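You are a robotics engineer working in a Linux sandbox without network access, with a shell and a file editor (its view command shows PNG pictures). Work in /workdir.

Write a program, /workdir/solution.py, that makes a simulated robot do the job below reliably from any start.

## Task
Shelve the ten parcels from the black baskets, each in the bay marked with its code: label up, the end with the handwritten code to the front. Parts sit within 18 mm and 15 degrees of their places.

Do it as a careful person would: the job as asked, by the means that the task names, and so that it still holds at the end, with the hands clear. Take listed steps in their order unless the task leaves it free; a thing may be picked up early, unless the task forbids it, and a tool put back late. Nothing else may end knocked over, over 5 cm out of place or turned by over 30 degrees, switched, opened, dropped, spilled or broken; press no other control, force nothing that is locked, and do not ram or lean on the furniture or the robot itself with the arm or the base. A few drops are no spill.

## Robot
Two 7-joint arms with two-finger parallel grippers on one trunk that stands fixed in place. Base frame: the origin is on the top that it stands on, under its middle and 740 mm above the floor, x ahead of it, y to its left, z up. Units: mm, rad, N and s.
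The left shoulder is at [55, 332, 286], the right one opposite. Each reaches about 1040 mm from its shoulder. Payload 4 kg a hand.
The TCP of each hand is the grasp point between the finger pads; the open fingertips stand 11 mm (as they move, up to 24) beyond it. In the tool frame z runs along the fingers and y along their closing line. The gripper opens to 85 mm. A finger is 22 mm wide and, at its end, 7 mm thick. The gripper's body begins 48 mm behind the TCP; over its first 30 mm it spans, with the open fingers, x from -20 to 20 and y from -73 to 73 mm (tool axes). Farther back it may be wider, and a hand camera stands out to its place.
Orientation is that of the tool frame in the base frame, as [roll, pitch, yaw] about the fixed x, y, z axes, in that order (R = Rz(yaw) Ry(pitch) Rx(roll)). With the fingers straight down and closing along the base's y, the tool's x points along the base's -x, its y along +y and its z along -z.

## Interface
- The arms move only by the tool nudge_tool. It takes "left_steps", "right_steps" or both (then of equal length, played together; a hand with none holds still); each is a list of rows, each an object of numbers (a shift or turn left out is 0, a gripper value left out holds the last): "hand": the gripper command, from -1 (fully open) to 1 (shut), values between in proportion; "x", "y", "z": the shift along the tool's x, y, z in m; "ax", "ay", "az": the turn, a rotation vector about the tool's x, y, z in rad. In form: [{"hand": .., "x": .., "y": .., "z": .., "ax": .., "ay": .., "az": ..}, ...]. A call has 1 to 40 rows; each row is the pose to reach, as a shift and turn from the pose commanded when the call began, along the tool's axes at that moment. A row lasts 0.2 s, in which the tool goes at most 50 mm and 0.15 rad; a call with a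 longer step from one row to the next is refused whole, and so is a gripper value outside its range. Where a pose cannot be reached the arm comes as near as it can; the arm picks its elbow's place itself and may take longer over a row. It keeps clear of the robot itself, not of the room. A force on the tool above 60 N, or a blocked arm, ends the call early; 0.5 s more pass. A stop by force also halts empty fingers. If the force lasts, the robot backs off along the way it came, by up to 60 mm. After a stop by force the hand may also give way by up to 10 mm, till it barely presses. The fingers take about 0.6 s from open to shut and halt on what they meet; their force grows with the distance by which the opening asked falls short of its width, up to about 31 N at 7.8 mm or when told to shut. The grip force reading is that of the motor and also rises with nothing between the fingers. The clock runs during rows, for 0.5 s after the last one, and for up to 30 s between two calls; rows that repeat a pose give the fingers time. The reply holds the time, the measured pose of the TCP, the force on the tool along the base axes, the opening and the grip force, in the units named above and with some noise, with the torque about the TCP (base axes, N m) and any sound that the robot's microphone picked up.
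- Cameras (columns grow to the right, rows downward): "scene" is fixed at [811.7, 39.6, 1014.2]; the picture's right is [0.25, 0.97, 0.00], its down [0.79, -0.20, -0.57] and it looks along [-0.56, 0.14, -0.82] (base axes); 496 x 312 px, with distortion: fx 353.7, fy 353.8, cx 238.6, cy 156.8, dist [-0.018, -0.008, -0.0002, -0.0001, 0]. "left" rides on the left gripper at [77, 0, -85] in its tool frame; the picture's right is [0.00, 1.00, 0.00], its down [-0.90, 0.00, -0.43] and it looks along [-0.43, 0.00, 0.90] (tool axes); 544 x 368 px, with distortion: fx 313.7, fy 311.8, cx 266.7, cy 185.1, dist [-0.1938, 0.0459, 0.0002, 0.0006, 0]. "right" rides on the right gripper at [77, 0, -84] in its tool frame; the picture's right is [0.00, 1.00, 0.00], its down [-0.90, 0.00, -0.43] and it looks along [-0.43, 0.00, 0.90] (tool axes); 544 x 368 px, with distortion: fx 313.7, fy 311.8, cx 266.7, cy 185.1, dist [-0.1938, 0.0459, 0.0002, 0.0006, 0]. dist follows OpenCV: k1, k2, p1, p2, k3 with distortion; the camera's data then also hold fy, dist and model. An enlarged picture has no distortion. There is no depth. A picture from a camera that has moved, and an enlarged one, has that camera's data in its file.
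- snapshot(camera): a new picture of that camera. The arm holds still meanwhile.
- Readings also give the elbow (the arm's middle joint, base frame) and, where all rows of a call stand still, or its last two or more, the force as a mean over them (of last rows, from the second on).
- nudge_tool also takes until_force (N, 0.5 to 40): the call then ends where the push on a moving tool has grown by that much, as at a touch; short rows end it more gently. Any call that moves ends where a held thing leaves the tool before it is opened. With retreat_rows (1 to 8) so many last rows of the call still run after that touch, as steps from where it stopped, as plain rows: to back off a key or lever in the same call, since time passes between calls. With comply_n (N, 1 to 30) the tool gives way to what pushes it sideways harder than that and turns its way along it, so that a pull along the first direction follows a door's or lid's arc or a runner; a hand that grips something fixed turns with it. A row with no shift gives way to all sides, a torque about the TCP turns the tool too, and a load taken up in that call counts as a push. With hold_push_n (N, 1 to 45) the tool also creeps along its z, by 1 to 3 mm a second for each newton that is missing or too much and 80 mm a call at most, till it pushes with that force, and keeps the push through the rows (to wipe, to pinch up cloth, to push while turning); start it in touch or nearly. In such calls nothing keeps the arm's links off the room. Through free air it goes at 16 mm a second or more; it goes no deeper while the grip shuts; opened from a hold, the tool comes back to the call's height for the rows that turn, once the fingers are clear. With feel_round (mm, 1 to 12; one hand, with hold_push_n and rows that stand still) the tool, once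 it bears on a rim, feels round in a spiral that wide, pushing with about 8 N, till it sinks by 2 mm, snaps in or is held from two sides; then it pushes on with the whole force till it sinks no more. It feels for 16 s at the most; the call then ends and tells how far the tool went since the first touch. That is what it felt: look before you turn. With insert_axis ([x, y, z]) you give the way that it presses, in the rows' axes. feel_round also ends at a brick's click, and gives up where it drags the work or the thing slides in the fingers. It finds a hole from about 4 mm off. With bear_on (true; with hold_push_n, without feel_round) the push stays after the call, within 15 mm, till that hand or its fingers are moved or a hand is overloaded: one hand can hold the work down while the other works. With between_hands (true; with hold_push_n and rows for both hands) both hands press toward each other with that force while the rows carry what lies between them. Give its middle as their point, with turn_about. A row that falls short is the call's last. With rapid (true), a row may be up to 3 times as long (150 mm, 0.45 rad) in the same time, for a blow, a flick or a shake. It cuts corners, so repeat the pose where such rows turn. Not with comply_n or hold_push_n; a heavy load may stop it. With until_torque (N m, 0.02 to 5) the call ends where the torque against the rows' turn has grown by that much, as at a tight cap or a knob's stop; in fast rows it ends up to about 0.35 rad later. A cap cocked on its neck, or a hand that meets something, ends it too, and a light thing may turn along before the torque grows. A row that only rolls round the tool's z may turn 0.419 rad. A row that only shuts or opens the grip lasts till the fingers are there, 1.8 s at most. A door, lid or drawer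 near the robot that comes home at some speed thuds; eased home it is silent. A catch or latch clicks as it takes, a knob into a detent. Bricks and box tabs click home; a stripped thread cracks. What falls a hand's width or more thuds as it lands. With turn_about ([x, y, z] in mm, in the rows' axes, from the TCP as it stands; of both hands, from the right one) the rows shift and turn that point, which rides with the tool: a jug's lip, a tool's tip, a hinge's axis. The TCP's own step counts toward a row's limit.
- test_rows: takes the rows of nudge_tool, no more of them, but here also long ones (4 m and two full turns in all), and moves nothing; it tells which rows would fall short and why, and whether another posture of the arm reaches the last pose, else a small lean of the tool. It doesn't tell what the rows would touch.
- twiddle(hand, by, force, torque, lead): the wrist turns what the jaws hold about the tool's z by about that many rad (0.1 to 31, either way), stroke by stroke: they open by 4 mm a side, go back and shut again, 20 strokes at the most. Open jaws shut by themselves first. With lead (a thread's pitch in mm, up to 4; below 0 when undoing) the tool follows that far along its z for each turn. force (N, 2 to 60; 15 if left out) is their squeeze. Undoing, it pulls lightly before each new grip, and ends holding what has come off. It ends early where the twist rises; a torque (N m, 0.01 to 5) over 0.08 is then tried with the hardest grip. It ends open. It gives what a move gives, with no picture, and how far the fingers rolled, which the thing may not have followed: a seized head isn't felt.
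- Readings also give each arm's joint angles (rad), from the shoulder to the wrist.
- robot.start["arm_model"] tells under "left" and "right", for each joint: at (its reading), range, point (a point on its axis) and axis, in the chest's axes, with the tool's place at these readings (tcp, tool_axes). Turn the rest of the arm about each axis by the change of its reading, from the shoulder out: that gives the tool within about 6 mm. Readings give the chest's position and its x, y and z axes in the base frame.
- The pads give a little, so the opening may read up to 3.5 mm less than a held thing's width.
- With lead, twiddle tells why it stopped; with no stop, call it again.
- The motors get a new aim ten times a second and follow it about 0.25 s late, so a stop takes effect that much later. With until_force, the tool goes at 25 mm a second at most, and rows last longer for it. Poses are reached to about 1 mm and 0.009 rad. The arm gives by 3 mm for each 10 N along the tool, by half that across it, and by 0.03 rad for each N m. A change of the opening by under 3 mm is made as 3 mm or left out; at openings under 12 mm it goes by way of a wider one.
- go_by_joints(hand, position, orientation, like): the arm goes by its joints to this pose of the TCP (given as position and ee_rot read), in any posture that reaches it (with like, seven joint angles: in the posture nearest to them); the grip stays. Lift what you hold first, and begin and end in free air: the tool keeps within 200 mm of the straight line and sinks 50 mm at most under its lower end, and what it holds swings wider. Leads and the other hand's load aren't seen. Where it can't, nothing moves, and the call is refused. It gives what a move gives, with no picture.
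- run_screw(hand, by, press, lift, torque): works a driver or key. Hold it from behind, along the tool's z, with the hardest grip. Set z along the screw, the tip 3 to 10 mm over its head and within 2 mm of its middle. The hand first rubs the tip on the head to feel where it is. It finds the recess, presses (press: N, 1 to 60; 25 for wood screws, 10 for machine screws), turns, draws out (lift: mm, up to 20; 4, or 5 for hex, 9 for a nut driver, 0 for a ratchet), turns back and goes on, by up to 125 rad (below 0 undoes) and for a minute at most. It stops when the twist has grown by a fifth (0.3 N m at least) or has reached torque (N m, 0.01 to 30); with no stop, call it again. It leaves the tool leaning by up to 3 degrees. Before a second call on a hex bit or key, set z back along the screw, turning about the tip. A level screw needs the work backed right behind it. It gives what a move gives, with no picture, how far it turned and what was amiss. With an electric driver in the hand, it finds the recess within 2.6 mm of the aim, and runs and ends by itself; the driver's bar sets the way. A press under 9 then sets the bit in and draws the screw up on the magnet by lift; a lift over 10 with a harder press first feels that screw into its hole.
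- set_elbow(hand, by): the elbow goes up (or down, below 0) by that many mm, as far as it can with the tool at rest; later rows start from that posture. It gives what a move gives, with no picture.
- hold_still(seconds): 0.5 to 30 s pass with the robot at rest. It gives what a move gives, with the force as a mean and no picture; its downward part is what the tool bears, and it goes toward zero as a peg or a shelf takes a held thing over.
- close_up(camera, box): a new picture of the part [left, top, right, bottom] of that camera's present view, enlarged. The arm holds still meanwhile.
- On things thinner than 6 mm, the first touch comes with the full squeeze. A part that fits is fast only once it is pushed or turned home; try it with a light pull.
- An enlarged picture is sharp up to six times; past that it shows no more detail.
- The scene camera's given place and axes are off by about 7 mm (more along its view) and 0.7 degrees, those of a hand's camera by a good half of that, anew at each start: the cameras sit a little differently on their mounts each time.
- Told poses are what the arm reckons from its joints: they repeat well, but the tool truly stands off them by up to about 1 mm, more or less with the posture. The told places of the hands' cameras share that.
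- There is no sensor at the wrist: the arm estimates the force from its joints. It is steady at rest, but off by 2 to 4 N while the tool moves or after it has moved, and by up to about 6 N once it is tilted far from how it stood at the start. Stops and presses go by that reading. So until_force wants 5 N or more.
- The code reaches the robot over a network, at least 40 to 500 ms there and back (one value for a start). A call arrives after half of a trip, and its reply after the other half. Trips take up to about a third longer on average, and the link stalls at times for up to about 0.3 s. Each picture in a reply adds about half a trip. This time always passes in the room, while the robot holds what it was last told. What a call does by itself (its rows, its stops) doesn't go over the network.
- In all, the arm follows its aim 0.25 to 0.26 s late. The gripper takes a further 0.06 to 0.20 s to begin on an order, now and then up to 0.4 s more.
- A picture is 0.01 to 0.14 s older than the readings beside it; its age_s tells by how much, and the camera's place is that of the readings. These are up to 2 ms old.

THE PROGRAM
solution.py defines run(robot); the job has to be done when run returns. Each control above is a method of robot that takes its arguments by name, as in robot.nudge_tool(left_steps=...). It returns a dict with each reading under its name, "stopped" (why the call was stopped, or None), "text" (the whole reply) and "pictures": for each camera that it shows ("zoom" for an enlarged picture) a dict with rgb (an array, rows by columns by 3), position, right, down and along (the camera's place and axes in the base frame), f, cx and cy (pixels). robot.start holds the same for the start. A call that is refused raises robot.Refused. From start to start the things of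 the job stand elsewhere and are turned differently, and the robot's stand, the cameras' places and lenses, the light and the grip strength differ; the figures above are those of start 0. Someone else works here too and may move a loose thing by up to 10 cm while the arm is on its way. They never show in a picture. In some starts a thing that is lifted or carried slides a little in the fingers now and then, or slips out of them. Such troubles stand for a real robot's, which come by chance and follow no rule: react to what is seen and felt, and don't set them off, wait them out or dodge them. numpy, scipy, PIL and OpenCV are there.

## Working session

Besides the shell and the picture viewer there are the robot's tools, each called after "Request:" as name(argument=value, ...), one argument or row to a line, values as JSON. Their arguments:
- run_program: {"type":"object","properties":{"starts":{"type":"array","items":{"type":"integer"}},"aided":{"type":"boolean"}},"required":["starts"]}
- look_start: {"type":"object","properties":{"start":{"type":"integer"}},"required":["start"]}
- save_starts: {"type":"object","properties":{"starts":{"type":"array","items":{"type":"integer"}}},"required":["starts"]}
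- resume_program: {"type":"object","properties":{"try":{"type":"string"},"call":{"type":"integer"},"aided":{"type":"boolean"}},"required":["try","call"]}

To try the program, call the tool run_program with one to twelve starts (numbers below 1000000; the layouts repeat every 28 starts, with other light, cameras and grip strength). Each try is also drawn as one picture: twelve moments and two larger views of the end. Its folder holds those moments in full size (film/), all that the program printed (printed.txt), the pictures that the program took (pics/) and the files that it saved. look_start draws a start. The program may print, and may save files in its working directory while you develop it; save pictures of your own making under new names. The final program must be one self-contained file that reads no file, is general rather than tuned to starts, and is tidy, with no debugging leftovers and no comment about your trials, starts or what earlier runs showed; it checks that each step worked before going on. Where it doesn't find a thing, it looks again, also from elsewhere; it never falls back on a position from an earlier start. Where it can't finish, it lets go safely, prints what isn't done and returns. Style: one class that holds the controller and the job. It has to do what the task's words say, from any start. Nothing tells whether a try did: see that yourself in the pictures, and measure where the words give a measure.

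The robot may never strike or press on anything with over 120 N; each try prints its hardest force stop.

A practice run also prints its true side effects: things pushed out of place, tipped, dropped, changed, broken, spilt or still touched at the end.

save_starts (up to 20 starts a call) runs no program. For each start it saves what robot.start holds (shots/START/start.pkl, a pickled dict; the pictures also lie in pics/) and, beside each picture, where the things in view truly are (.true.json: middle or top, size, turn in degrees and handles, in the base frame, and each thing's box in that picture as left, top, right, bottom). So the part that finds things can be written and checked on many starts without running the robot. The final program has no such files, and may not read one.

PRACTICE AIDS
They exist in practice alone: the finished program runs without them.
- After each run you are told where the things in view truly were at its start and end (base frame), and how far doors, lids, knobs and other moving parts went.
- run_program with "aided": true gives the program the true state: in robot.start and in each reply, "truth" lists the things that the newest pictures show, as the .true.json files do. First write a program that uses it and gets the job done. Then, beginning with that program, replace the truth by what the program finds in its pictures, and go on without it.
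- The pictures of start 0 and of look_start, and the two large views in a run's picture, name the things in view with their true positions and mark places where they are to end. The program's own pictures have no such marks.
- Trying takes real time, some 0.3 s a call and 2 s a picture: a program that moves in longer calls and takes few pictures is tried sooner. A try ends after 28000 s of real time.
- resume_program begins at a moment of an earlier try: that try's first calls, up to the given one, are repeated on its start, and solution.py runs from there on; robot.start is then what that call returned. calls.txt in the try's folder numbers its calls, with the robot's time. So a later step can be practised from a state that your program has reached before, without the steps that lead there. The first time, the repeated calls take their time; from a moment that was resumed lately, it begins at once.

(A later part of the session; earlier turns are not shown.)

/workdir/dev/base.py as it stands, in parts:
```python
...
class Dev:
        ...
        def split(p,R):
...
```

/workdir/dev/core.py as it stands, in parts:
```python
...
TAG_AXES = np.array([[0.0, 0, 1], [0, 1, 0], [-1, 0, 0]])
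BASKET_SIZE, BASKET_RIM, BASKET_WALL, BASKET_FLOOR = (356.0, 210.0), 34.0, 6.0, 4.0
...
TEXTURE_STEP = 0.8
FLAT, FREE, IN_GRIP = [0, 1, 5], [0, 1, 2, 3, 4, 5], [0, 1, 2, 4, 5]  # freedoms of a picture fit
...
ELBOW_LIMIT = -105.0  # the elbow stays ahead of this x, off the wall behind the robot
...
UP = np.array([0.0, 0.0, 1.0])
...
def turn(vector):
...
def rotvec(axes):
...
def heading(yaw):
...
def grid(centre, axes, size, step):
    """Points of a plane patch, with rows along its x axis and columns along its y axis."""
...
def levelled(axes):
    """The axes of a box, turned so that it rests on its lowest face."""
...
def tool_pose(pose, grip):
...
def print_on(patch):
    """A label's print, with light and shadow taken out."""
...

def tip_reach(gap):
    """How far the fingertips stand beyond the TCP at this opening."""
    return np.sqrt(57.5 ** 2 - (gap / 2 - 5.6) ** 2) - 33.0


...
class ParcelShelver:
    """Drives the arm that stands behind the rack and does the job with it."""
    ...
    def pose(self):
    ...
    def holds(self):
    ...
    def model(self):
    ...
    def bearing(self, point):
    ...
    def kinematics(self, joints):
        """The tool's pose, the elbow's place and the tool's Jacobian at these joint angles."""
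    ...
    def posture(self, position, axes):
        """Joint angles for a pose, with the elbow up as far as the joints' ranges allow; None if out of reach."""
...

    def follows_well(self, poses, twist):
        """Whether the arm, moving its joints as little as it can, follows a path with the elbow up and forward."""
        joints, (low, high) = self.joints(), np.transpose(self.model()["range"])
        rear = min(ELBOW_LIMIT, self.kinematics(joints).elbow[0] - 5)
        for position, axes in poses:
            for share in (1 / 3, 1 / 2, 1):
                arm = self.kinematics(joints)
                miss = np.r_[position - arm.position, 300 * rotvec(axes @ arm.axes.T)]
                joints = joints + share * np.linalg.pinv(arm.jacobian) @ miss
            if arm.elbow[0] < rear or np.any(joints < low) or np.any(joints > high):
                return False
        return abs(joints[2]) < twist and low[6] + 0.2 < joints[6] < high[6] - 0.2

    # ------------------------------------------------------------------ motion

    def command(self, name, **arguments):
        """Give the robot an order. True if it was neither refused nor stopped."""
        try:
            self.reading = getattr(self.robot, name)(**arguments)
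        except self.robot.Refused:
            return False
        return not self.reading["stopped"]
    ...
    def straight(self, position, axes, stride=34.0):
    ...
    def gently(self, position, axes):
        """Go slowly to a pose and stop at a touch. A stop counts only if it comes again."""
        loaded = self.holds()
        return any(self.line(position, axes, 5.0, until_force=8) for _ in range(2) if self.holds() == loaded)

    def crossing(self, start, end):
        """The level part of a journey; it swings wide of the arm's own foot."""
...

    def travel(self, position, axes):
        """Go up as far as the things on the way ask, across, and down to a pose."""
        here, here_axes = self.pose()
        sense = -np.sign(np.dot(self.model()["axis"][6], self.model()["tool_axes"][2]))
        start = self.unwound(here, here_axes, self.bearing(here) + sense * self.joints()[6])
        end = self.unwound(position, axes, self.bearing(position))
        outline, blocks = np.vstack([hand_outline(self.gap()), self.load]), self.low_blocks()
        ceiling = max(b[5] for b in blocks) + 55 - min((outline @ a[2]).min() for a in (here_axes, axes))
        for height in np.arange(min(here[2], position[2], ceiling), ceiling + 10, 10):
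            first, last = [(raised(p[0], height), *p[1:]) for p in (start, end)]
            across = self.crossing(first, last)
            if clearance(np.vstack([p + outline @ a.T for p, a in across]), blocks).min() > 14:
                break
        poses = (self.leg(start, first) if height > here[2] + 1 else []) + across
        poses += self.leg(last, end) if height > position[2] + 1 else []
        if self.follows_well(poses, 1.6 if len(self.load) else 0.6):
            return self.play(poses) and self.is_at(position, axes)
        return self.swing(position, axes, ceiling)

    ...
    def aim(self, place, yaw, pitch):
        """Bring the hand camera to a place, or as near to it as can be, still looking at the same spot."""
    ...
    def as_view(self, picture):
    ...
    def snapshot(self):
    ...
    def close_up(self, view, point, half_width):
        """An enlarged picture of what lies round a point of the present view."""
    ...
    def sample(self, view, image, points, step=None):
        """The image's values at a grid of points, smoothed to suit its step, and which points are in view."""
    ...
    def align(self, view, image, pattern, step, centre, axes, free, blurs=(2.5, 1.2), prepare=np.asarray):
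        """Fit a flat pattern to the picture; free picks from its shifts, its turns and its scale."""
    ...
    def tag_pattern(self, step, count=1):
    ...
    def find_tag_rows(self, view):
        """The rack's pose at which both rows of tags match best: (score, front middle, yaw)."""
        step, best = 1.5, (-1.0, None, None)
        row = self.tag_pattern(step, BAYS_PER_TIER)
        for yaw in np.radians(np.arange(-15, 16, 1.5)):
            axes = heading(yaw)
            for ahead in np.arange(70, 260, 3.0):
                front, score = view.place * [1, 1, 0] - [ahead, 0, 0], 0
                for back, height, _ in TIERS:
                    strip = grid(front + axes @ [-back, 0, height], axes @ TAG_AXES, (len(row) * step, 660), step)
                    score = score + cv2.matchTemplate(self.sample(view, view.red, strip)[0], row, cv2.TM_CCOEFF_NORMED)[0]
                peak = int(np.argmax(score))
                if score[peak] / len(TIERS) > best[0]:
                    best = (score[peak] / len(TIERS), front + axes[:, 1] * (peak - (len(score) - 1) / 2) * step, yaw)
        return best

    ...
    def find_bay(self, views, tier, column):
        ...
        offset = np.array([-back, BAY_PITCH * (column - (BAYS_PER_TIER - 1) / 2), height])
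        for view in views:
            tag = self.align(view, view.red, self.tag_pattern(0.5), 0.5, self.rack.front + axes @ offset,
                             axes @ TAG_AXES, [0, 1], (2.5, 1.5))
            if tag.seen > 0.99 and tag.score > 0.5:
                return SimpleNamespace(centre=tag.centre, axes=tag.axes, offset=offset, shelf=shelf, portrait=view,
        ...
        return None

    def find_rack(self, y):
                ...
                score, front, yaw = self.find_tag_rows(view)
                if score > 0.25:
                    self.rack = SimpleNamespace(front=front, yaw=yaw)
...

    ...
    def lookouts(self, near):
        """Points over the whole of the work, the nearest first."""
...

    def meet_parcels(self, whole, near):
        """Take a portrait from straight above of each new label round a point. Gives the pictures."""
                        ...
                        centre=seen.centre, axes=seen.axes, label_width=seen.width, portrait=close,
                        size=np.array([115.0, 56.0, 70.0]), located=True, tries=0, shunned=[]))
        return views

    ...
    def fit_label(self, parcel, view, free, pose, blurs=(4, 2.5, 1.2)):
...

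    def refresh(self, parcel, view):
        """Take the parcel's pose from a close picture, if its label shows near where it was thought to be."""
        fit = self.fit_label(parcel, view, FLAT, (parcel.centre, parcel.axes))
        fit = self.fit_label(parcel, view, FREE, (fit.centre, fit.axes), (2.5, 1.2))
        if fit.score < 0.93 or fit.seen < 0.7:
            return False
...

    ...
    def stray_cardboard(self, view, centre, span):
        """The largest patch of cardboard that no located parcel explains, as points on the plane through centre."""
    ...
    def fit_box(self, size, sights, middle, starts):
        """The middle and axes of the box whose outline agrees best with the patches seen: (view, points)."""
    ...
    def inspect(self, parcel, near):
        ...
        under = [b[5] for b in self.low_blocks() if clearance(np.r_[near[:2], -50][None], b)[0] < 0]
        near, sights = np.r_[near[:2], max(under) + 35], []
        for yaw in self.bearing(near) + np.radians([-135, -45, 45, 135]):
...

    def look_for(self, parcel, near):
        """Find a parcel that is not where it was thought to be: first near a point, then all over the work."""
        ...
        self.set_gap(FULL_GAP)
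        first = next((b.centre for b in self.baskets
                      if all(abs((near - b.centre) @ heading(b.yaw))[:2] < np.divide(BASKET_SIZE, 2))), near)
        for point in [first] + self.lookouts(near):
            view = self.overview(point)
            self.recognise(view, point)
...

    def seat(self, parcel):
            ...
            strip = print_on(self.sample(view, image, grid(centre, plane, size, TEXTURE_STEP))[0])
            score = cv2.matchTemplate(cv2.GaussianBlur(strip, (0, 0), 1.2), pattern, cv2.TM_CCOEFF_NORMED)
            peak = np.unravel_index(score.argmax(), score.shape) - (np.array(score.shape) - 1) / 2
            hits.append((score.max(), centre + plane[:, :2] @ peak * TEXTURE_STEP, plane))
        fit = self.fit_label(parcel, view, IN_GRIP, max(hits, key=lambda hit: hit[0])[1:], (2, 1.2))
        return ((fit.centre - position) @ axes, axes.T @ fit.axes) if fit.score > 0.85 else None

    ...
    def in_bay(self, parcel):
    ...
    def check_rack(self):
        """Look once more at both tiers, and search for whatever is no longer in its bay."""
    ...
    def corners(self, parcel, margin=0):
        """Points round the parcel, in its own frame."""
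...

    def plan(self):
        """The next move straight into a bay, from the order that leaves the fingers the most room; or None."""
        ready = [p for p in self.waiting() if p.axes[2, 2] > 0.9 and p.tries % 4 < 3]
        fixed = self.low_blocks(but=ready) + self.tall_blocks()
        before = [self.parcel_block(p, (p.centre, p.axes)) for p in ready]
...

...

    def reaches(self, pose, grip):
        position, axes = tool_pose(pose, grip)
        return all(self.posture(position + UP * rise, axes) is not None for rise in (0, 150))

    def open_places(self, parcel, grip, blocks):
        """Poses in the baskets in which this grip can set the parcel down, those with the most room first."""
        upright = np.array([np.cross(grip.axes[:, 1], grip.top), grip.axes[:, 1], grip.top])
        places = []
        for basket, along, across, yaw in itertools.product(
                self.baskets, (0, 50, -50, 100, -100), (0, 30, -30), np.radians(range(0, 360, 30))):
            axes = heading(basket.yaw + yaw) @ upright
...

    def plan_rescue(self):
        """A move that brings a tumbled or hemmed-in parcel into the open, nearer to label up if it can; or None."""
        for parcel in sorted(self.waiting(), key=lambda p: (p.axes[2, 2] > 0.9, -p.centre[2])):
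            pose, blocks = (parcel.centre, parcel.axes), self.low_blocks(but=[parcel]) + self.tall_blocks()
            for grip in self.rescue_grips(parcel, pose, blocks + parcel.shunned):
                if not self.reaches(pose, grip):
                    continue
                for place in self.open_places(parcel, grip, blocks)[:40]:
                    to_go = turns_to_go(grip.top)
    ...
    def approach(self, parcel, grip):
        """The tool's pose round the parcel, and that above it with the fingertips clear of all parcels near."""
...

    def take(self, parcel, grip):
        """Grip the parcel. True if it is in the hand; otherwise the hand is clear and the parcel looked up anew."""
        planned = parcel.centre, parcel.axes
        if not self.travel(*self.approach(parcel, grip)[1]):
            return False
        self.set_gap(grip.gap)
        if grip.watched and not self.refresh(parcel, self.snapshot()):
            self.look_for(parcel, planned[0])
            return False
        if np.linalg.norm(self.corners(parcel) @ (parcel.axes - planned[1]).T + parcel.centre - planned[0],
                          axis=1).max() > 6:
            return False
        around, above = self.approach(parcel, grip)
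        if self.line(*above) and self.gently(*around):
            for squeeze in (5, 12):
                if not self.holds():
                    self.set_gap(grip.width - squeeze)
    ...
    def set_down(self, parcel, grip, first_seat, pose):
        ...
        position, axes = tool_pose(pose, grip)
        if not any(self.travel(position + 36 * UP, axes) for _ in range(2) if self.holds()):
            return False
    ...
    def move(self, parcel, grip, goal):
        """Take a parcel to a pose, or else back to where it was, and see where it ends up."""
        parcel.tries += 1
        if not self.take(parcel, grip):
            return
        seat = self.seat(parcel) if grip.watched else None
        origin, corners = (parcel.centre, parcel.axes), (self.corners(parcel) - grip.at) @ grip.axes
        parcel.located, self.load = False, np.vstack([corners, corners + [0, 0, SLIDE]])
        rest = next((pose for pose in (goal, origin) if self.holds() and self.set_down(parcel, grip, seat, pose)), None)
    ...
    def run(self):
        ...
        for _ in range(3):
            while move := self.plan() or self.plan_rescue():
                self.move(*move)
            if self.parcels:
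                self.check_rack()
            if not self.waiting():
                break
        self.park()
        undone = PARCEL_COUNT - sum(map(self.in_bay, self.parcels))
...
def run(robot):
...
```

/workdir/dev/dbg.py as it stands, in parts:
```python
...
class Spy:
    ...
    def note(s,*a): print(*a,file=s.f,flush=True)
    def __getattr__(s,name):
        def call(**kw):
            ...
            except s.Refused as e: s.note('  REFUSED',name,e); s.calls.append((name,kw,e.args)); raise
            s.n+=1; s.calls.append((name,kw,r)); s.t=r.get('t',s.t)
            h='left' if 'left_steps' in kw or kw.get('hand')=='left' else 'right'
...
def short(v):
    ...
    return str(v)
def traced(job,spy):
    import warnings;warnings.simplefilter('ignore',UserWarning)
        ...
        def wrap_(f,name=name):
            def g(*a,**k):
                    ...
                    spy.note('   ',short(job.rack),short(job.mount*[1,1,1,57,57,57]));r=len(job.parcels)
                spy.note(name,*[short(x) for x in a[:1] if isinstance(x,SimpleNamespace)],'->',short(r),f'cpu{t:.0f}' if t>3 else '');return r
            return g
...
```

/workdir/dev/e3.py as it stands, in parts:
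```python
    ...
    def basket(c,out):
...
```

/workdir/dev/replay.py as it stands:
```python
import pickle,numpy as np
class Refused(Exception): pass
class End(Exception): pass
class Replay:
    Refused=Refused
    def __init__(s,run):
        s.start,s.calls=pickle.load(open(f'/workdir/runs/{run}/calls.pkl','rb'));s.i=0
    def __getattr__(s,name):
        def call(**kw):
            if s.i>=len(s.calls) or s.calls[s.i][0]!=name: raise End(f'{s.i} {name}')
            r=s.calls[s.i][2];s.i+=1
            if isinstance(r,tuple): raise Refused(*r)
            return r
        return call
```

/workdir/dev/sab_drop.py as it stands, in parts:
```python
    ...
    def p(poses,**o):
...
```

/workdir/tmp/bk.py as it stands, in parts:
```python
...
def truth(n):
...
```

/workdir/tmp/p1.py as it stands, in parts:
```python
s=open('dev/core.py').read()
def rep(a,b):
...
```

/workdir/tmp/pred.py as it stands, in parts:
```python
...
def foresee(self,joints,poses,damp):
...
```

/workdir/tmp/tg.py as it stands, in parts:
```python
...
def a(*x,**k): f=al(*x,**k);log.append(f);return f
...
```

View /workdir/tmp/a.png

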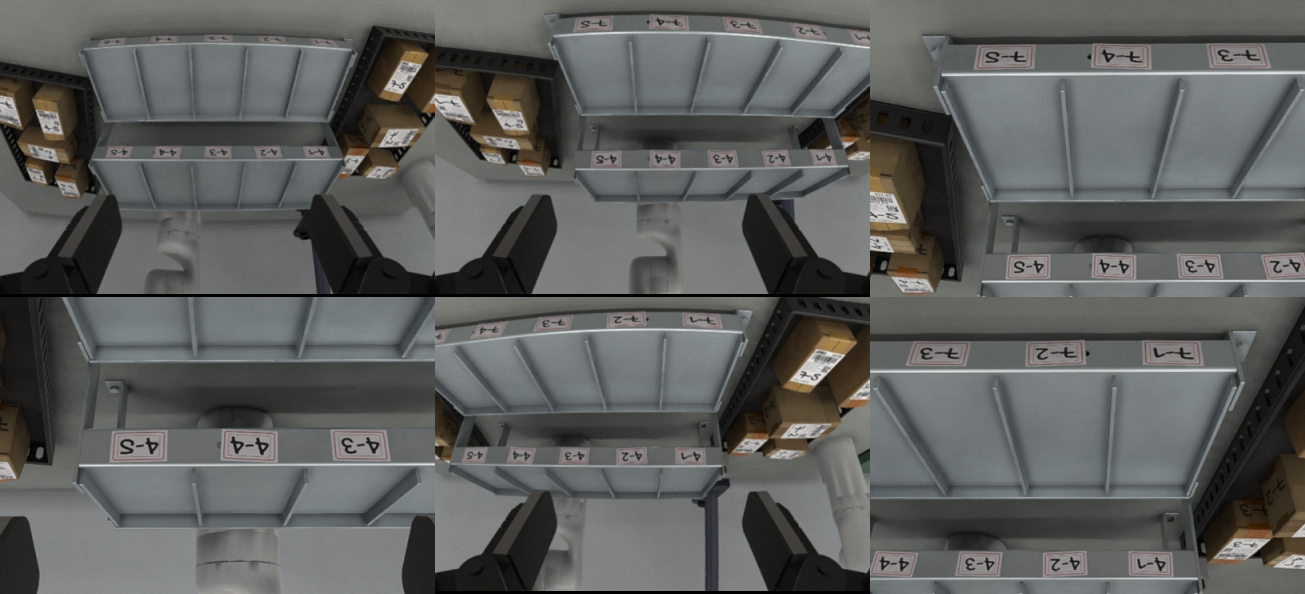

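```bash
cd /workdir && cat > tmp/p2.py <<'E'
s=open('dev/core.py').read()
def rep(a,b):
    global s
    assert s.count(a)==1,(s.count(a),a)
    s=s.replace(a,b)
def between(a,b,new):
    global s
    i=s.index(a);j=s.index(b,i);s=s[:i]+new+s[j:]

rep('''        for view in views:
            tag = self.align(view, view.red, self.tag_pattern(0.5), 0.5, self.rack.front + axes @ offset,
                             axes @ TAG_AXES, [0, 1], (2.5, 1.5))
''','''        centre, axes = self.rack.front + axes @ offset, axes @ TAG_AXES
        for view in views:
            _, shift = best_match(self.sample(view, view.red, grid(centre, axes, (60, 76), 1.0), 1.0)[0],
                                  self.tag_pattern(1.0))
            tag = self.align(view, view.red, self.tag_pattern(0.5), 0.5, centre + axes[:, :2] @ shift, axes,
                             [0, 1], (2.5, 1.5))
''')
rep('''def tip_reach(gap):''','''def best_match(image, pattern):
    """How well the pattern matches at best, and how many pixels off the image's middle."""
    score = cv2.matchTemplate(image, pattern, cv2.TM_CCOEFF_NORMED)
    return score.max(), np.unravel_index(score.argmax(), score.shape) - (np.array(score.shape) - 1) / 2


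def tip_reach(gap):''')
rep('''            score = cv2.matchTemplate(cv2.GaussianBlur(strip, (0, 0), 1.2), pattern, cv2.TM_CCOEFF_NORMED)
            peak = np.unravel_index(score.argmax(), score.shape) - (np.array(score.shape) - 1) / 2
            hits.append((score.max(), centre + plane[:, :2] @ peak * TEXTURE_STEP, plane))
''','''            score, shift = best_match(cv2.GaussianBlur(strip, (0, 0), 1.2), pattern)
            hits.append((score, centre + plane[:, :2] @ shift * TEXTURE_STEP, plane))
''')
rep('''                    strip = grid(front + axes @ [-back, 0, height], axes @ TAG_AXES, (len(row) * step, 660), step)
                    score = score + cv2.matchTemplate(self.sample(view, view.red, strip)[0], row, cv2.TM_CCOEFF_NORMED)[0]
''','''                    strip = grid(front + axes @ [-back, 0, height], axes @ TAG_AXES, ((len(row) + 4) * step, 660), step)
                    score += cv2.matchTemplate(self.sample(view, view.red, strip)[0], row, cv2.TM_CCOEFF_NORMED).max(0)
''')
rep("for ahead in np.arange(70, 260, 3.0):","for ahead in np.arange(70, 260, 4.0):")

between('    def follows_well(self','    # ------------------------------------------------------------------ motion','''    def foresee(self, joints, poses):
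        """How the arm follows a path from a posture, moving its joints as little as their ranges allow."""
        (low, high), rear, cramped = np.transpose(self.model()["range"]), np.inf, False
        allowed = min(ELBOW_LIMIT, self.kinematics(joints).elbow[0] - 5)
        for (position, axes), share in itertools.product(poses, (1 / 3, 1 / 2, 1)):
            arm = self.kinematics(joints)
            miss = share * np.r_[position - arm.position, 300 * rotvec(axes @ arm.axes.T)]
            wanted = joints + np.linalg.pinv(arm.jacobian) @ miss
            free = (low < wanted) & (wanted < high)
            joints = np.clip(joints + np.linalg.pinv(arm.jacobian * free) @ miss, low, high)
            rear, cramped = min(rear, arm.elbow[0]), cramped or not free.all()
        return SimpleNamespace(joints=joints, elbow_room=rear - allowed,
                               easy=rear > allowed and not cramped and low[6] + 0.2 < joints[6] < high[6] - 0.2)

    def follows_well(self, poses, twist):
        """Whether the arm follows a path from here with its elbow up and forward and no joint at its limit."""
        path = self.foresee(self.joints(), poses)
        return path.easy and abs(path.joints[2]) < twist

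''')
rep('''        loaded = self.holds()
        return any(''','''        loaded = self.holds()
        if self.foresee(self.joints(), self.straight(position, axes, 10.0)).elbow_room < -10:
            return False
        return any(''')
rep('''    def travel(self, position, axes):
        """Go up as far as the things on the way ask, across, and down to a pose."""''','''    def travel(self, position, axes, onward=0.0):
        """Go up as far as the things on the way ask, across, and down to a pose, ready to sink onward from it."""''')
rep('''        if self.follows_well(poses, 1.6 if len(self.load) else 0.6):''','''        sinking = [(position - depth * UP, axes) for depth in np.arange(onward, 0, -15)[::-1]]
        if self.follows_well(poses + sinking, 1.6 if len(self.load) else 0.7):''')
between('    def reaches(self','    def open_places','''    def reaches(self, pose, grip):
        """Whether the arm can come down to this grip from high above it, with its elbow well off the wall."""
        position, axes = tool_pose(pose, grip)
        joints = self.posture(position + 200 * UP, axes)
        if joints is None or self.posture(position, axes) is None:
            return False
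        path = self.foresee(joints, [(position + height * UP, axes) for height in range(180, -1, -20)])
        return path.elbow_room > 30 and abs(path.joints[6]) < self.model()["range"][6][1] - 0.2

''')
rep("located=True, tries=0, shunned=[]))","located=True, tries=0, balked=[], shunned=[]))")
rep('''    def plan(self):
        """The next move straight into a bay, from the order that leaves the fingers the most room; or None."""
        ready = [p for p in self.waiting() if p.axes[2, 2] > 0.9 and p.tries % 4 < 3]
''','''    def next_move(self):
        """Parcels that lie outside the baskets come first, before others in their bays hem them in."""
        waiting = self.waiting()
        astray = [p for p in waiting if self.basket_at(p.centre, 15) is None]
        return self.plan(astray) or self.plan_rescue(astray) or self.plan(waiting) or self.plan_rescue(waiting)

    def plan(self, parcels):
        """The next move straight into a bay, from the order that leaves the fingers the most room; or None."""
        ready = [p for p in parcels if p.axes[2, 2] > 0.9 and len(p.balked) < 2]
''')
rep('''    def plan_rescue(self):''','''    def plan_rescue(self, parcels):''')
rep('''sorted(self.waiting(), key=lambda p: (p.axes[2, 2] > 0.9''','''sorted(parcels, key=lambda p: (p.axes[2, 2] > 0.9''')
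rep('''                if not self.reaches(pose, grip):
                    continue
''','''                if any(np.allclose(grip.axes, axes) for axes in parcel.balked) or not self.reaches(pose, grip):
                    continue
''')
rep('''    def meet_parcels(self''','''    def basket_at(self, point, margin):
        """The basket over which a point lies, at least margin inside its rim; or None."""
        return next((b for b in self.baskets if all(abs((point - b.centre) @ heading(b.yaw))[:2] + margin
                                                    < np.divide(BASKET_SIZE, 2))), None)

    def meet_parcels(self''')
rep('''        first = next((b.centre for b in self.baskets
                      if all(abs((near - b.centre) @ heading(b.yaw))[:2] < np.divide(BASKET_SIZE, 2))), near)
        for point in [first] + self.lookouts(near):
''','''        basket = self.basket_at(near, 0)
        for point in [basket.centre if basket else near] + self.lookouts(near):
''')
rep('''        if not self.travel(*self.approach(parcel, grip)[1]):
            return False
''','''        around, above = self.approach(parcel, grip)
        if not self.travel(*above, above[0][2] - around[0][2]):
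            return False
''')
rep('''        if np.linalg.norm(self.corners(parcel) @ (parcel.axes - planned[1]).T + parcel.centre - planned[0],
                          axis=1).max() > 6:
            return False
''','''        if self.has_left(parcel, planned):
            return False
''')
rep('''    def take(self, parcel, grip):''','''    def has_left(self, parcel, pose):
        shifts = self.corners(parcel) @ (parcel.axes - pose[1]).T + parcel.centre - pose[0]
        return np.linalg.norm(shifts, axis=1).max() > 6

    def take(self, parcel, grip):''')
rep("self.travel(position + 36 * UP, axes) for","self.travel(position + 36 * UP, axes, 36) for")
rep('''        if not self.take(parcel, grip):
            return
''','''        planned = parcel.centre, parcel.axes
        if not self.take(parcel, grip):
            parcel.balked += [] if self.has_left(parcel, planned) else [grip.axes]
            return
''')
rep("parcel.located, self.load = False, np.vstack","parcel.located, parcel.balked, self.load = False, [], np.vstack")
rep('''            while move := self.plan() or self.plan_rescue():
                self.move(*move)
            if self.parcels:
                self.check_rack()
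            if not self.waiting():
                break
''','''            while move := self.next_move():
                self.move(*move)
            if self.parcels:
                self.check_rack()
            if all(map(self.in_bay, self.parcels)):
                break
            for parcel in self.parcels:
                parcel.balked = []
                if not self.in_bay(parcel):
                    self.look_for(parcel, parcel.centre)
''')
between('        near, sights = np.r_[near[:2], max(under) + 35], []','    def look_for(self','''        near, sights, close = np.r_[near[:2], max(under) + 35], [], []
        for yaw in self.bearing(near) + np.radians([-135, -45, 45, 135]):
            if self.aim(near + heading(yaw) @ [115, 0, 205], yaw, 0.1):
                view = self.snapshot()
                points = self.stray_cardboard(view, near, 130)
                if points is not None:
                    sights.append((view, points))
                    close.append(self.close_up(view, points.mean(axis=0), 125))
        if len(sights) < 2:
            return
        lying = (np.eye(3), turn([np.pi / 2, 0, 0]), turn([0, np.pi / 2, 0]))
        middle, box = self.fit_box(parcel.size, sights, near,
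                                   [heading(yaw) @ axes for yaw in np.radians(range(0, 180, 30)) for axes in lying])
        labels, hidden = [], []
        for roll, flip in itertools.product(range(4), range(2)):
            axes = box @ turn([roll * np.pi / 2, 0, 0]) @ heading(flip * np.pi)
            centre = middle + axes[:, 2] * parcel.size[2 - roll % 2] / 2
            facing = [axes[:, 2] @ (view.place - centre) / np.linalg.norm(view.place - centre) for view in close]
            labels += [self.seek_label(parcel, view, centre, axes) for view, cosine in zip(close, facing) if cosine > 0.2]
            hidden.append((-max(facing) - roll % 2, axes))
        label = max(labels, key=lambda fit: fit.score, default=None)
        axes = label.axes if label and label.score > 0.7 else max(hidden, key=lambda face: face[0])[1]
        middle, axes = self.fit_box(parcel.size, sights, middle, [axes])
        if label and label.score > 0.92:
            middle, axes = label.centre - label.axes[:, 2] * parcel.size[2] / 2, label.axes
        if abs(axes[2]).max() > np.cos(0.08):
            axes = levelled(axes)
        parcel.centre, parcel.axes, parcel.located = middle + axes[:, 2] * parcel.size[2] / 2, axes, True

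''')
rep('''    def refresh(self, parcel, view):
        """Take the parcel's pose from a close picture, if its label shows near where it was thought to be."""
        fit = self.fit_label(parcel, view, FLAT, (parcel.centre, parcel.axes))
        fit = self.fit_label(parcel, view, FREE, (fit.centre, fit.axes), (2.5, 1.2))
''','''    def seek_label(self, parcel, view, centre, axes):
        """Fit the parcel's label from a rough pose: first by a search on its plane, then with all freedoms."""
        size = np.multiply(parcel.texture.shape, TEXTURE_STEP) + 32
        patch = print_on(self.sample(view, view.paper, grid(centre, axes, size, TEXTURE_STEP), TEXTURE_STEP)[0])
        _, shift = best_match(*[cv2.GaussianBlur(image, (0, 0), 2) for image in (patch, parcel.texture)])
        fits = []
        for start in (centre, centre + axes[:, :2] @ shift * TEXTURE_STEP):
            fit = self.fit_label(parcel, view, FLAT, (start, axes))
            fits.append(self.fit_label(parcel, view, FREE, (fit.centre, fit.axes)))
        return max(fits, key=lambda fit: fit.score)

    def refresh(self, parcel, view):
        """Take the parcel's pose from a close picture, if its label shows near where it was thought to be."""
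        fit = self.seek_label(parcel, view, parcel.centre, parcel.axes)
''')
open('dev/core.py','w').write(s)
E
python3 tmp/p2.py && python3 tmp/tg.py 019_start16 && cat > tmp/tr.py <<'E'
import sys,glob,numpy as np
sys.path.insert(0,'/workdir/dev')
from core import *
from replay import Replay
from multiprocessing import Pool
def one(run):
    r=Replay(run);job=ParcelShelver(r);o=[]
    for name,kw,rep in r.calls[:60]:
        if name=='snapshot':
            v=job.as_view(rep['pictures'][kw['camera']])
            if 370<v.place[2]<390 and (not o or kw['camera']!=o[-1][0]):
                s,f,y=job.find_tag_rows(v);o.append((kw['camera'],round(float(s),2),f[:2].round().tolist()))
    return run[:3]+run[9:],o
if __name__=='__main__':
    for x in Pool(2).map(one,[d.split('/')[-1] for d in sorted(glob.glob('/workdir/runs/01[456]_*'))]): print(x[0],*[f'{a[0]} {b} {c}' for a,b,c in x[1]],end=' | ')
E
OMP_NUM_THREADS=1 python3 tmp/tr.py
```

```text
(np.float32(0.45981294), array([425.2, 250.3,   0. ]), np.float64(0.0))
8 nudge_tool
0141 l 0.64 [413.0, 250.0] | 0142 r 0.66 [418.0, -347.0] | 0143 r 0.62 [420.0, -249.0] | 0144 l 0.62 [422.0, 248.0] | 0145 r 0.61 [421.0, -346.0] | 0146 l 0.56 [417.0, 252.0] | 0147 r 0.68 [425.0, -300.0] | 0148 l 0.48 [422.0, 254.0] | 01510 r 0.66 [417.0, -350.0] | 0154 l 0.62 [422.0, 247.0] | 0156 l 0.56 [418.0, 252.0] | 01612 l 0.54 [426.0, 255.0] | 01614 r 0.6 [429.0, -345.0] | 01615 r 0.61 [421.0, -352.0] | 01616 l 0.46 [425.0, 249.0] r 0.16 [414.0, -112.0] l 0.5 [423.0, 249.0] | 01618 r 0.49 [417.0, -247.0] | 01619 r 0.6 [420.0, -306.0] | 01620 r 0.57 [421.0, -252.0] | 01621 r 0.69 [420.0, -345.0] | 01623 r 0.58 [421.0, -346.0] | 01624 l 0.54 [425.0, 247.0] r 0.17 [437.0, -142.0] l 0.56 [425.0, 247.0] | 01626 l 0.64 [426.0, 250.0] r 0.17 [408.0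, -101.0] l 0.6 [425.0, 250.0] | 
```

```bash
cd /workdir && sed -i 's/if score > 0.25:/if score > 0.3:/' dev/core.py && python3 - <<'E'
s=open('dev/dbg.py').read()
s=s.replace("s.t=r.get('t',s.t)","s.t=r.get('t',s.t); s.truth=r.get('truth') or getattr(s,'truth',None)")
s=s.replace("""                spy.note(name,*[short(x)""","""                if name=='inspect' and getattr(spy,'truth',None):
                    p=a[0];T=spy.truth if isinstance(spy.truth,list) else spy.truth.get('things',[])
                    T=[x for x in T if 'parcel' in x['name'] and x['size'][0]==WIDTHS[p.name]] or [x for x in T if 'parcel' in x['name']]
                    m=p.centre-p.axes[:,2]*p.size[2]/2
                    x=min(T,key=lambda x:np.linalg.norm(m-x['centre'])) if T else None
                    if x: r=f"err {short(m-x['centre'])} tilt {np.degrees(np.arccos(np.clip(p.axes[2,2],-1,1))):.0f}/{x['tilt']} yaw {x['yaw']}"
                if name in('plan','plan_rescue') and r is None: return r
                spy.note(name,*[short(x)""")
s=s.replace("def traced(","WIDTHS={'4-3':50,'7-5':46,'7-2':54,'4-1':48,'7-3':52,'4-5':45,'7-1':55,'4-2':49,'7-4':53,'4-4':47}\ndef traced(")
open('dev/dbg.py','w').write(s)
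E
cat > tmp/sb.py <<'E'
import sys,re,glob
for d in sorted(glob.glob(f'/workdir/runs/{sys.argv[1]}_*')):
    L=open(d+'/trace.txt').read().split('\n');print('==',d.split('/')[-1],'min ex',min(float(m) for m in re.findall(r' ex (\S+)',' '.join(L))),open(d+'/printed.txt').read().replace('\n',' ')[:90])
    for i,l in enumerate(L):
        touch='as much as was asked' in l
        if touch and any(x.startswith('set_down') and 'True' in x for x in L[i+1:i+2]): continue
        if l.startswith('look_for') and L[i-1].startswith('inspect'): continue
        if l.startswith('plan_rescue'): 
            m=re.match(r'plan_rescue -> \(P(\S-\S).*at=(\[.*?\]) axes=R(\[.*?\]).*gap=(\S+).*top=(\[.*?\])\} \((\[.*?\])',l);print(i,' rescue',*[re.sub(r'\.\d+| ','',g) for g in m.groups()]);continue
        if 'STOP' in l or 'out of reach' in l or 'leant' in l or re.match(r'(refresh|take).*False',l) or l.startswith(('look_for','Trace','inspect','SAB')):
            l=re.sub(r' q \[.*?\] ex \S+| F \[.*?\]| cpu\d+| -> None|heard: thud|\(\w+ hand\): |, approached as far as the arm can','',l);l=re.sub(r'(\d)\.\d+',r'\1',l).replace(', ',',')
            print(i,l[:int(sys.argv[2]) if len(sys.argv)>2 else 110])
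E
cat dev/core.py dev/dbg.py dev/sab_drop.py > solution.py
```

```text
(no output)
```

Request:
run_program(
  starts=[16,20,3],
  aided=true,
)

```text
start 16: the program ran to its end; ended at 1140 s after 474 calls; force stops 0; side effects: coded was dropped, not set down; coded was dropped, not set down; coded was dropped, not set down; picture: runs/020_start16/film.png
truly, at the start (base frame, mm): coded parcel middle [381.0, -141.0, 35.0], turned 91.0 degrees; coded parcel middle [385.0, -48.0, 28.0], turned -94.0 degrees; coded parcel middle [267.0, -96.0, 39.0], turned -178.0 degrees; coded parcel middle [137.0, -134.0, 32.0], turned 169.0 degrees; coded parcel middle [154.0, -46.0, 27.0], turned 87.0 degrees; coded parcel middle [301.0, 544.0, 37.0], turned -104.0 degrees; coded parcel middle [329.0, 633.0, 33.0], turned 70.0 degrees; coded parcel middle [202.0, 620.0, 30.0], turned -13.0 degrees; coded parcel middle [81.0, 609.0, 36.0], turned 77.0 degrees; coded parcel middle [105.0, 699.0, 26.0], turned -110.0 degrees; sorting basket middle [267.0, -94.0, 17.0], turned 89.0 degrees; sorting basket middle [203.0, 622.0, 17.0], turned 74.0 degrees
truly, at the end (base frame, mm): coded parcel middle [217.0, 250.0, 166.0], turned 88.0 degrees; coded parcel middle [358.0, 406.0, 64.0], turned 91.0 degrees; coded parcel middle [358.0, 172.0, 75.0], turned 90.0 degrees; coded parcel middle [219.0, 93.0, 163.0], turned 89.0 degrees; coded parcel middle [357.0, 249.0, 63.0], turned 91.0 degrees; coded parcel middle [219.0, 406.0, 168.0], turned 90.0 degrees; coded parcel middle [359.0, 94.0, 69.0], turned 88.0 degrees; coded parcel middle [216.0, 171.0, 161.0], turned 91.0 degrees; coded parcel middle [359.0, 328.0, 72.0], turned 89.0 degrees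; coded parcel middle [219.0, 328.0, 157.0], turned 90.0 degrees; sorting basket middle [203.0, 622.0, 17.0], turned 74.0 degrees; label feeder middle [194.0, -925.0, 38.0], turned 90.0 degrees
tries 22

start 20: the program ran to its end; ended at 1149 s after 513 calls; force stops 0; side effects: coded was dropped, not set down; coded was dropped, not set down; coded was dropped, not set down; coded was dropped, not set down; picture: runs/020_start20/film.png
truly, at the start (base frame, mm): coded parcel middle [314.0, -637.0, 35.0], turned 95.0 degrees; coded parcel middle [311.0, -544.0, 28.0], turned -90.0 degrees; coded parcel middle [197.0, -601.0, 39.0], turned -174.0 degrees; coded parcel middle [87.0, -652.0, 32.0], turned -83.0 degrees; coded parcel middle [81.0, -559.0, 27.0], turned 91.0 degrees; coded parcel middle [385.0, 59.0, 37.0], turned -91.0 degrees; coded parcel middle [391.0, 151.0, 33.0], turned 83.0 degrees; coded parcel middle [271.0, 109.0, 30.0], turned 0.0 degrees; coded parcel middle [155.0, 71.0, 36.0], turned 90.0 degrees; coded parcel middle [158.0, 164.0, 26.0], turned -97.0 degrees; sorting basket middle [197.0, -599.0, 17.0], turned 93.0 degrees; sorting basket middle [271.0, 111.0, 17.0], turned 87.0 degrees
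truly, at the end (base frame, mm): coded parcel middle [215.0, -250.0, 166.0], turned 89.0 degrees; coded parcel middle [359.0, -93.0, 64.0], turned 91.0 degrees; coded parcel middle [359.0, -328.0, 75.0], turned 89.0 degrees; coded parcel middle [219.0, -407.0, 163.0], turned 88.0 degrees; coded parcel middle [357.0, -250.0, 63.0], turned 90.0 degrees; coded parcel middle [216.0, -94.0, 168.0], turned 90.0 degrees; coded parcel middle [358.0, -406.0, 69.0], turned 90.0 degrees; coded parcel middle [215.0, -328.0, 161.0], turned 91.0 degrees; coded parcel middle [357.0, -171.0, 72.0], turned 90.0 degrees; coded parcel middle [218.0, -172.0, 157.0], turned 89.0 degrees; sorting basket middle [198.0, -599.0, 17.0], turned 93.0 degrees
tries 24

start 3: the program ran to its end; ended at 1484 s after 562 calls; force stops 0; side effects: coded on the floor; coded was dropped, not set down; coded was dropped, not set down; coded was dropped, not set down; coded was dropped, not set down; coded was dropped, not set down; picture: runs/020_start3/film.png
truly, at the start (base frame, mm): coded parcel middle [364.0, -651.0, 35.0], turned -69.0 degrees; coded parcel middle [369.0, -568.0, 28.0], turned -87.0 degrees; coded parcel middle [257.0, -630.0, 39.0], turned -171.0 degrees; coded parcel middle [150.0, -686.0, 32.0], turned -80.0 degrees; coded parcel middle [139.0, -594.0, 27.0], turned 94.0 degrees; coded parcel middle [387.0, 48.0, 37.0], turned -103.0 degrees; coded parcel middle [413.0, 137.0, 33.0], turned 71.0 degrees; coded parcel middle [309.0, 106.0, 30.0], turned 165.0 degrees; coded parcel middle [165.0, 108.0, 36.0], turned 78.0 degrees; coded parcel middle [165.0, 204.0, 26.0], turned -22.0 degrees; sorting basket middle [257.0, -628.0, 17.0], turned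 96.0 degrees; sorting basket middle [287.0, 123.0, 17.0], turned 75.0 degrees
truly, at the end (base frame, mm): coded parcel middle [216.0, -250.0, 166.0], turned 89.0 degrees; coded parcel middle [358.0, -94.0, 64.0], turned 91.0 degrees; coded parcel middle [357.0, -329.0, 75.0], turned 89.0 degrees; coded parcel middle [220.0, -406.0, 163.0], turned 88.0 degrees; coded parcel middle [209.0, -494.0, 23.0], turned 90.0 degrees; coded parcel middle [217.0, -94.0, 168.0], turned 89.0 degrees; coded parcel middle [359.0, -406.0, 69.0], turned 89.0 degrees; coded parcel middle [1170.0, -294.0, -715.0], turned 89.0 degrees; coded parcel middle [358.0, -172.0, 72.0], turned 90.0 degrees; coded parcel middle [218.0, -172.0, 157.0], turned 89.0 degrees; sorting basket middle [258.0, -628.0, 17.0], turned 96.0 degrees
Not done: 2 of the 10 parcels are not in their bays.
tries 21
```

```bash
cd /workdir && python3 tmp/sb.py 020
```

```text
== 020_start16 min ex -133.2 tries 22 
88 refresh P4-2[202,620,57]R[0,0,-105] -> False 
94 look_for P4-2[175,606,57]R[0,0,-105]
95 take P4-2[175,606,57]R[0,0,-105] -> False
108 SAB drop 7-1 row 11 [335,515,233]
140 inspect P7-1[325,449,83]R[65,-5,-10] -> err [0,0,0] tilt 66/65 yaw 86
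142  rescue 7-1 [25,33,-29] [90,0,-35] 78 [1,-0,-0] [278,616,49]
188 inspect P7-1[277,614,50]R[13,-90,0] -> err [0,0,0] tilt 90/90 yaw 104 
252 SAB drop 7-5 row 12 [377,69,124]
259 look_for P7-5[379,77,88]R[0,0,-147]
265 take P7-5[379,77,98]R[11,-7,-147] -> False 
347 SAB drop 7-2 row 10 [276,-68,285]
378 inspect P7-2[388,-54,29]R[90,0,91] -> err [-1,1,-1] tilt 90/90 yaw 4
392 SAB drop 4-3 row 13 [324,-5,298]
422 inspect P4-3[303,42,91]R[-50,4,21] -> err [0,0,-1] tilt 51/52 yaw 114
424  rescue 4-3 [-34,-16,-31] [90,0,144] 76 [-1,-0,-0] [217,-31,58]
469 inspect P4-3[219,-31,59]R[-88,90,0] -> err [-0,0,0] tilt 90/90 yaw 180 
526  rescue 4-3 [-40,0,-20] [180,54,180] 69 [0,0,1] [216,-92,66]
546 look_for P4-3[217,-91,66]R[0,0,1]
569  rescue 7-1 [31,0,-20] [180,-45,180] 74 [-0,-0,1] [202,622,62]
589 look_for P7-1[200,622,62]R[0,0,-13]
614  rescue 7-2 [-31,12,-35] [90,0,35] 85 [-1,0,0] [316,-58,55]
659 inspect P7-2[316,-58,58]R[-89,90,0] -> err [0,0,1] tilt 90/90 yaw 179 
661  rescue 7-2 [-37,-0,-20] [180,-45,0] 73 [-0,-0,1] [266,-93,74]
681 look_for P7-2[268,-92,74]R[0,0,30]
== 020_start20 min ex -96.0 tries 24 
91 SAB drop 4-2 row 10 [260,37,226]
100 look_for P4-2[258,68,70]R[0,0,-113]
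108 take P4-2[258,69,70]R[6,-15,-114] -> False 
169 SAB drop 7-1 row 11 [378,-28,170]
201 inspect P7-1[377,-35,76]R[38,-3,3] -> err [-0,-0,-0] tilt 39/39 yaw 93
203  rescue 7-1 [41,0,6] [180,0,180] 74 [0,0,1] [269,110,59]
225 look_for P7-1[268,110,59]R[0,0,88]
263   #175 t384 set_e n0 [80,-558,109] gap 52 17  right hand out of reach: row 1
315 SAB drop 4-4 row 11 [165,119,223]
323 look_for P4-4[174,140,46]R[0,0,167]
360 SAB drop 4-5 row 15 [338,18,242]
395 inspect P4-5[396,91,26]R[90,-0,151] -> err [-0,0,-0] tilt 90/90 yaw -51
434 SAB drop 4-3 row 10 [301,-588,277]
443 look_for P4-3[317,-634,65]R[0,0,8]
490  rescue 4-5 [28,8,-32] [90,0,-44] 85 [1,-0,-0] [267,79,52]
500   #332 t715 nudge n10 [355,77,153] gap 60 0 STOP in row 5 the held thing left the tool
532 inspect P4-5[392,95,27]R[90,0,151] -> err [-0,0,0] tilt 90/90 yaw -50
534  rescue 4-5 [28,8,-32] [90,0,-44] 85 [1,-0,-0] [267,79,52]
542   #359 t778 go_by n0 [347,82,340] gap 60 0 STOP the held thing left the tool 
574 inspect P4-5[391,91,22]R[-96,-2,-31] -> err [0,-1,-0] tilt 96/90 yaw -52
576  rescue 4-5 [-28,-14,-32] [90,0,135] 85 [-1,-0,-0] [267,79,52]
583   #385 t837 nudge n10 [350,80,172] gap 60 0 STOP in row 5 the held thing left the tool
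615 inspect P4-5[383,91,27]R[90,-0,146] -> err [-0,0,0] tilt 90/90 yaw -56
617  rescue 4-5 [28,8,-32] [90,0,-44] 85 [1,-0,-0] [267,79,52]
625   #412 t906 go_by n0 [273,109,341] gap 60 0 STOP the held thing left the tool 
659 inspect P4-5[230,21,28]R[158,19,39] -> err [-0,-0,-0] tilt 151/151 yaw 136
661  rescue 4-5 [-28,0,-51] [0,44,0] 64 [-1,0,0] [301,108,52]
704 inspect P4-5[302,108,55]R[176,-90,0] -> err [-0,0,1] tilt 90/90 yaw -93 
706  rescue 4-5 [34,0,-20] [180,-45,180] 64 [-0,-0,1] [268,110,69]
725 look_for P4-5[266,109,69]R[0,0,-1]
737   #486 t1096 nudge n17 [267,108,241] gap 39 0 STOP in row 8 the held thing left the tool 
745 look_for P4-5[278,107,69]R[0,0,-6]
== 020_start3 min ex -97.0 Not done: 2 of the 10 parcels are not in their bays. tries 21 
103 SAB drop 4-2 row 16 [259,-126,279]
158 look_for P4-2[309,106,56]R[0,0,72]?
194 SAB drop 4-2 row 12 [203,-494,260]
202 look_for P7-3[210,-496,49]R[0,0,-2]
215 SAB drop 4-2 row 11 [349,-610,279]
249 inspect P4-3[400,-701,48]R[-86,19,-165] -> err [0,0,0] tilt 87/88 yaw 6
289 SAB drop 4-2 row 16 [379,-198,172]
298 look_for P7-1[382,-181,98]R[0,0,0]
336 SAB drop 4-2 row 9 [166,205,286]
344 look_for P4-4[173,204,46]R[0,0,-84]
380 SAB drop 4-2 row 9 [175,93,288]
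388 look_for P7-4[188,92,68]R[0,0,-7]
426 SAB drop 4-2 row 9 [260,-620,286]
435 look_for P7-2[283,-626,74]R[0,0,110]
449 SAB drop 4-2 row 14 [307,-529,285]
480 inspect P7-2[178,-616,28]R[-90,-0,101] -> err [1,-0,-2] tilt 90/90 yaw -88
482  rescue 4-3 [-34,-10,-31] [90,0,135] 83 [-1,-0,-0] [308,-604,58]
527 inspect P4-3[307,-604,61]R[-97,90,0] -> err [-0,-0,2] tilt 90/90 yaw -171 
529  rescue 4-3 [-40,-0,-20] [180,-45,0] 69 [-0,-0,1] [357,-618,67]
540   #348 t810 set_e n0 [310,-623,171] gap 49 12  right hand out of reach: row 1
556 look_for P4-3[357,-616,67]R[0,0,98]
580  rescue 7-2 [-31,-12,-35] [90,0,135] 85 [-1,-0,-0] [278,-657,55]
591   #385 t903 set_e n0 [219,-639,111] gap 69 10  right hand out of reach: row 1
592   #386 t906 nudge n9 [219,-640,309] gap 69 9  right hand out of reach: row 8 (row 8: joint 6 at its end (1 is 
629 inspect P7-2[275,-657,53]R[54,90,0] -> err [-0,1,-3] tilt 90/90 yaw 36
631  rescue 7-2 [-37,0,-20] [180,54,180] 73 [0,0,1] [257,-628,74]
642 SAB drop 4-2 row 12 [258,-647,140]
669 inspect P7-2[306,-651,57]R[9,90,0] -> err [-0,-0,0] tilt 90/90 yaw 81 
671  rescue 7-2 [-37,0,-20] [180,45,180] 73 [0,0,1] [257,-628,74]
682 SAB drop 4-2 row 16 [265,-655,140]
690 look_for P7-2[230,-670,74]R[0,0,28]
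725 look_for P7-3[209,-494,49]R[0,0,-1]
774 look_for P4-2[309,106,56]R[0,0,72]?
784 look_for P7-3[209,-494,49]R[0,0,-1]
833 look_for P4-2[309,106,56]R[0,0,72]?
843 look_for P7-3[209,-494,49]R[0,0,-1]
892 look_for P4-2[309,106,56]R[0,0,72]?
```

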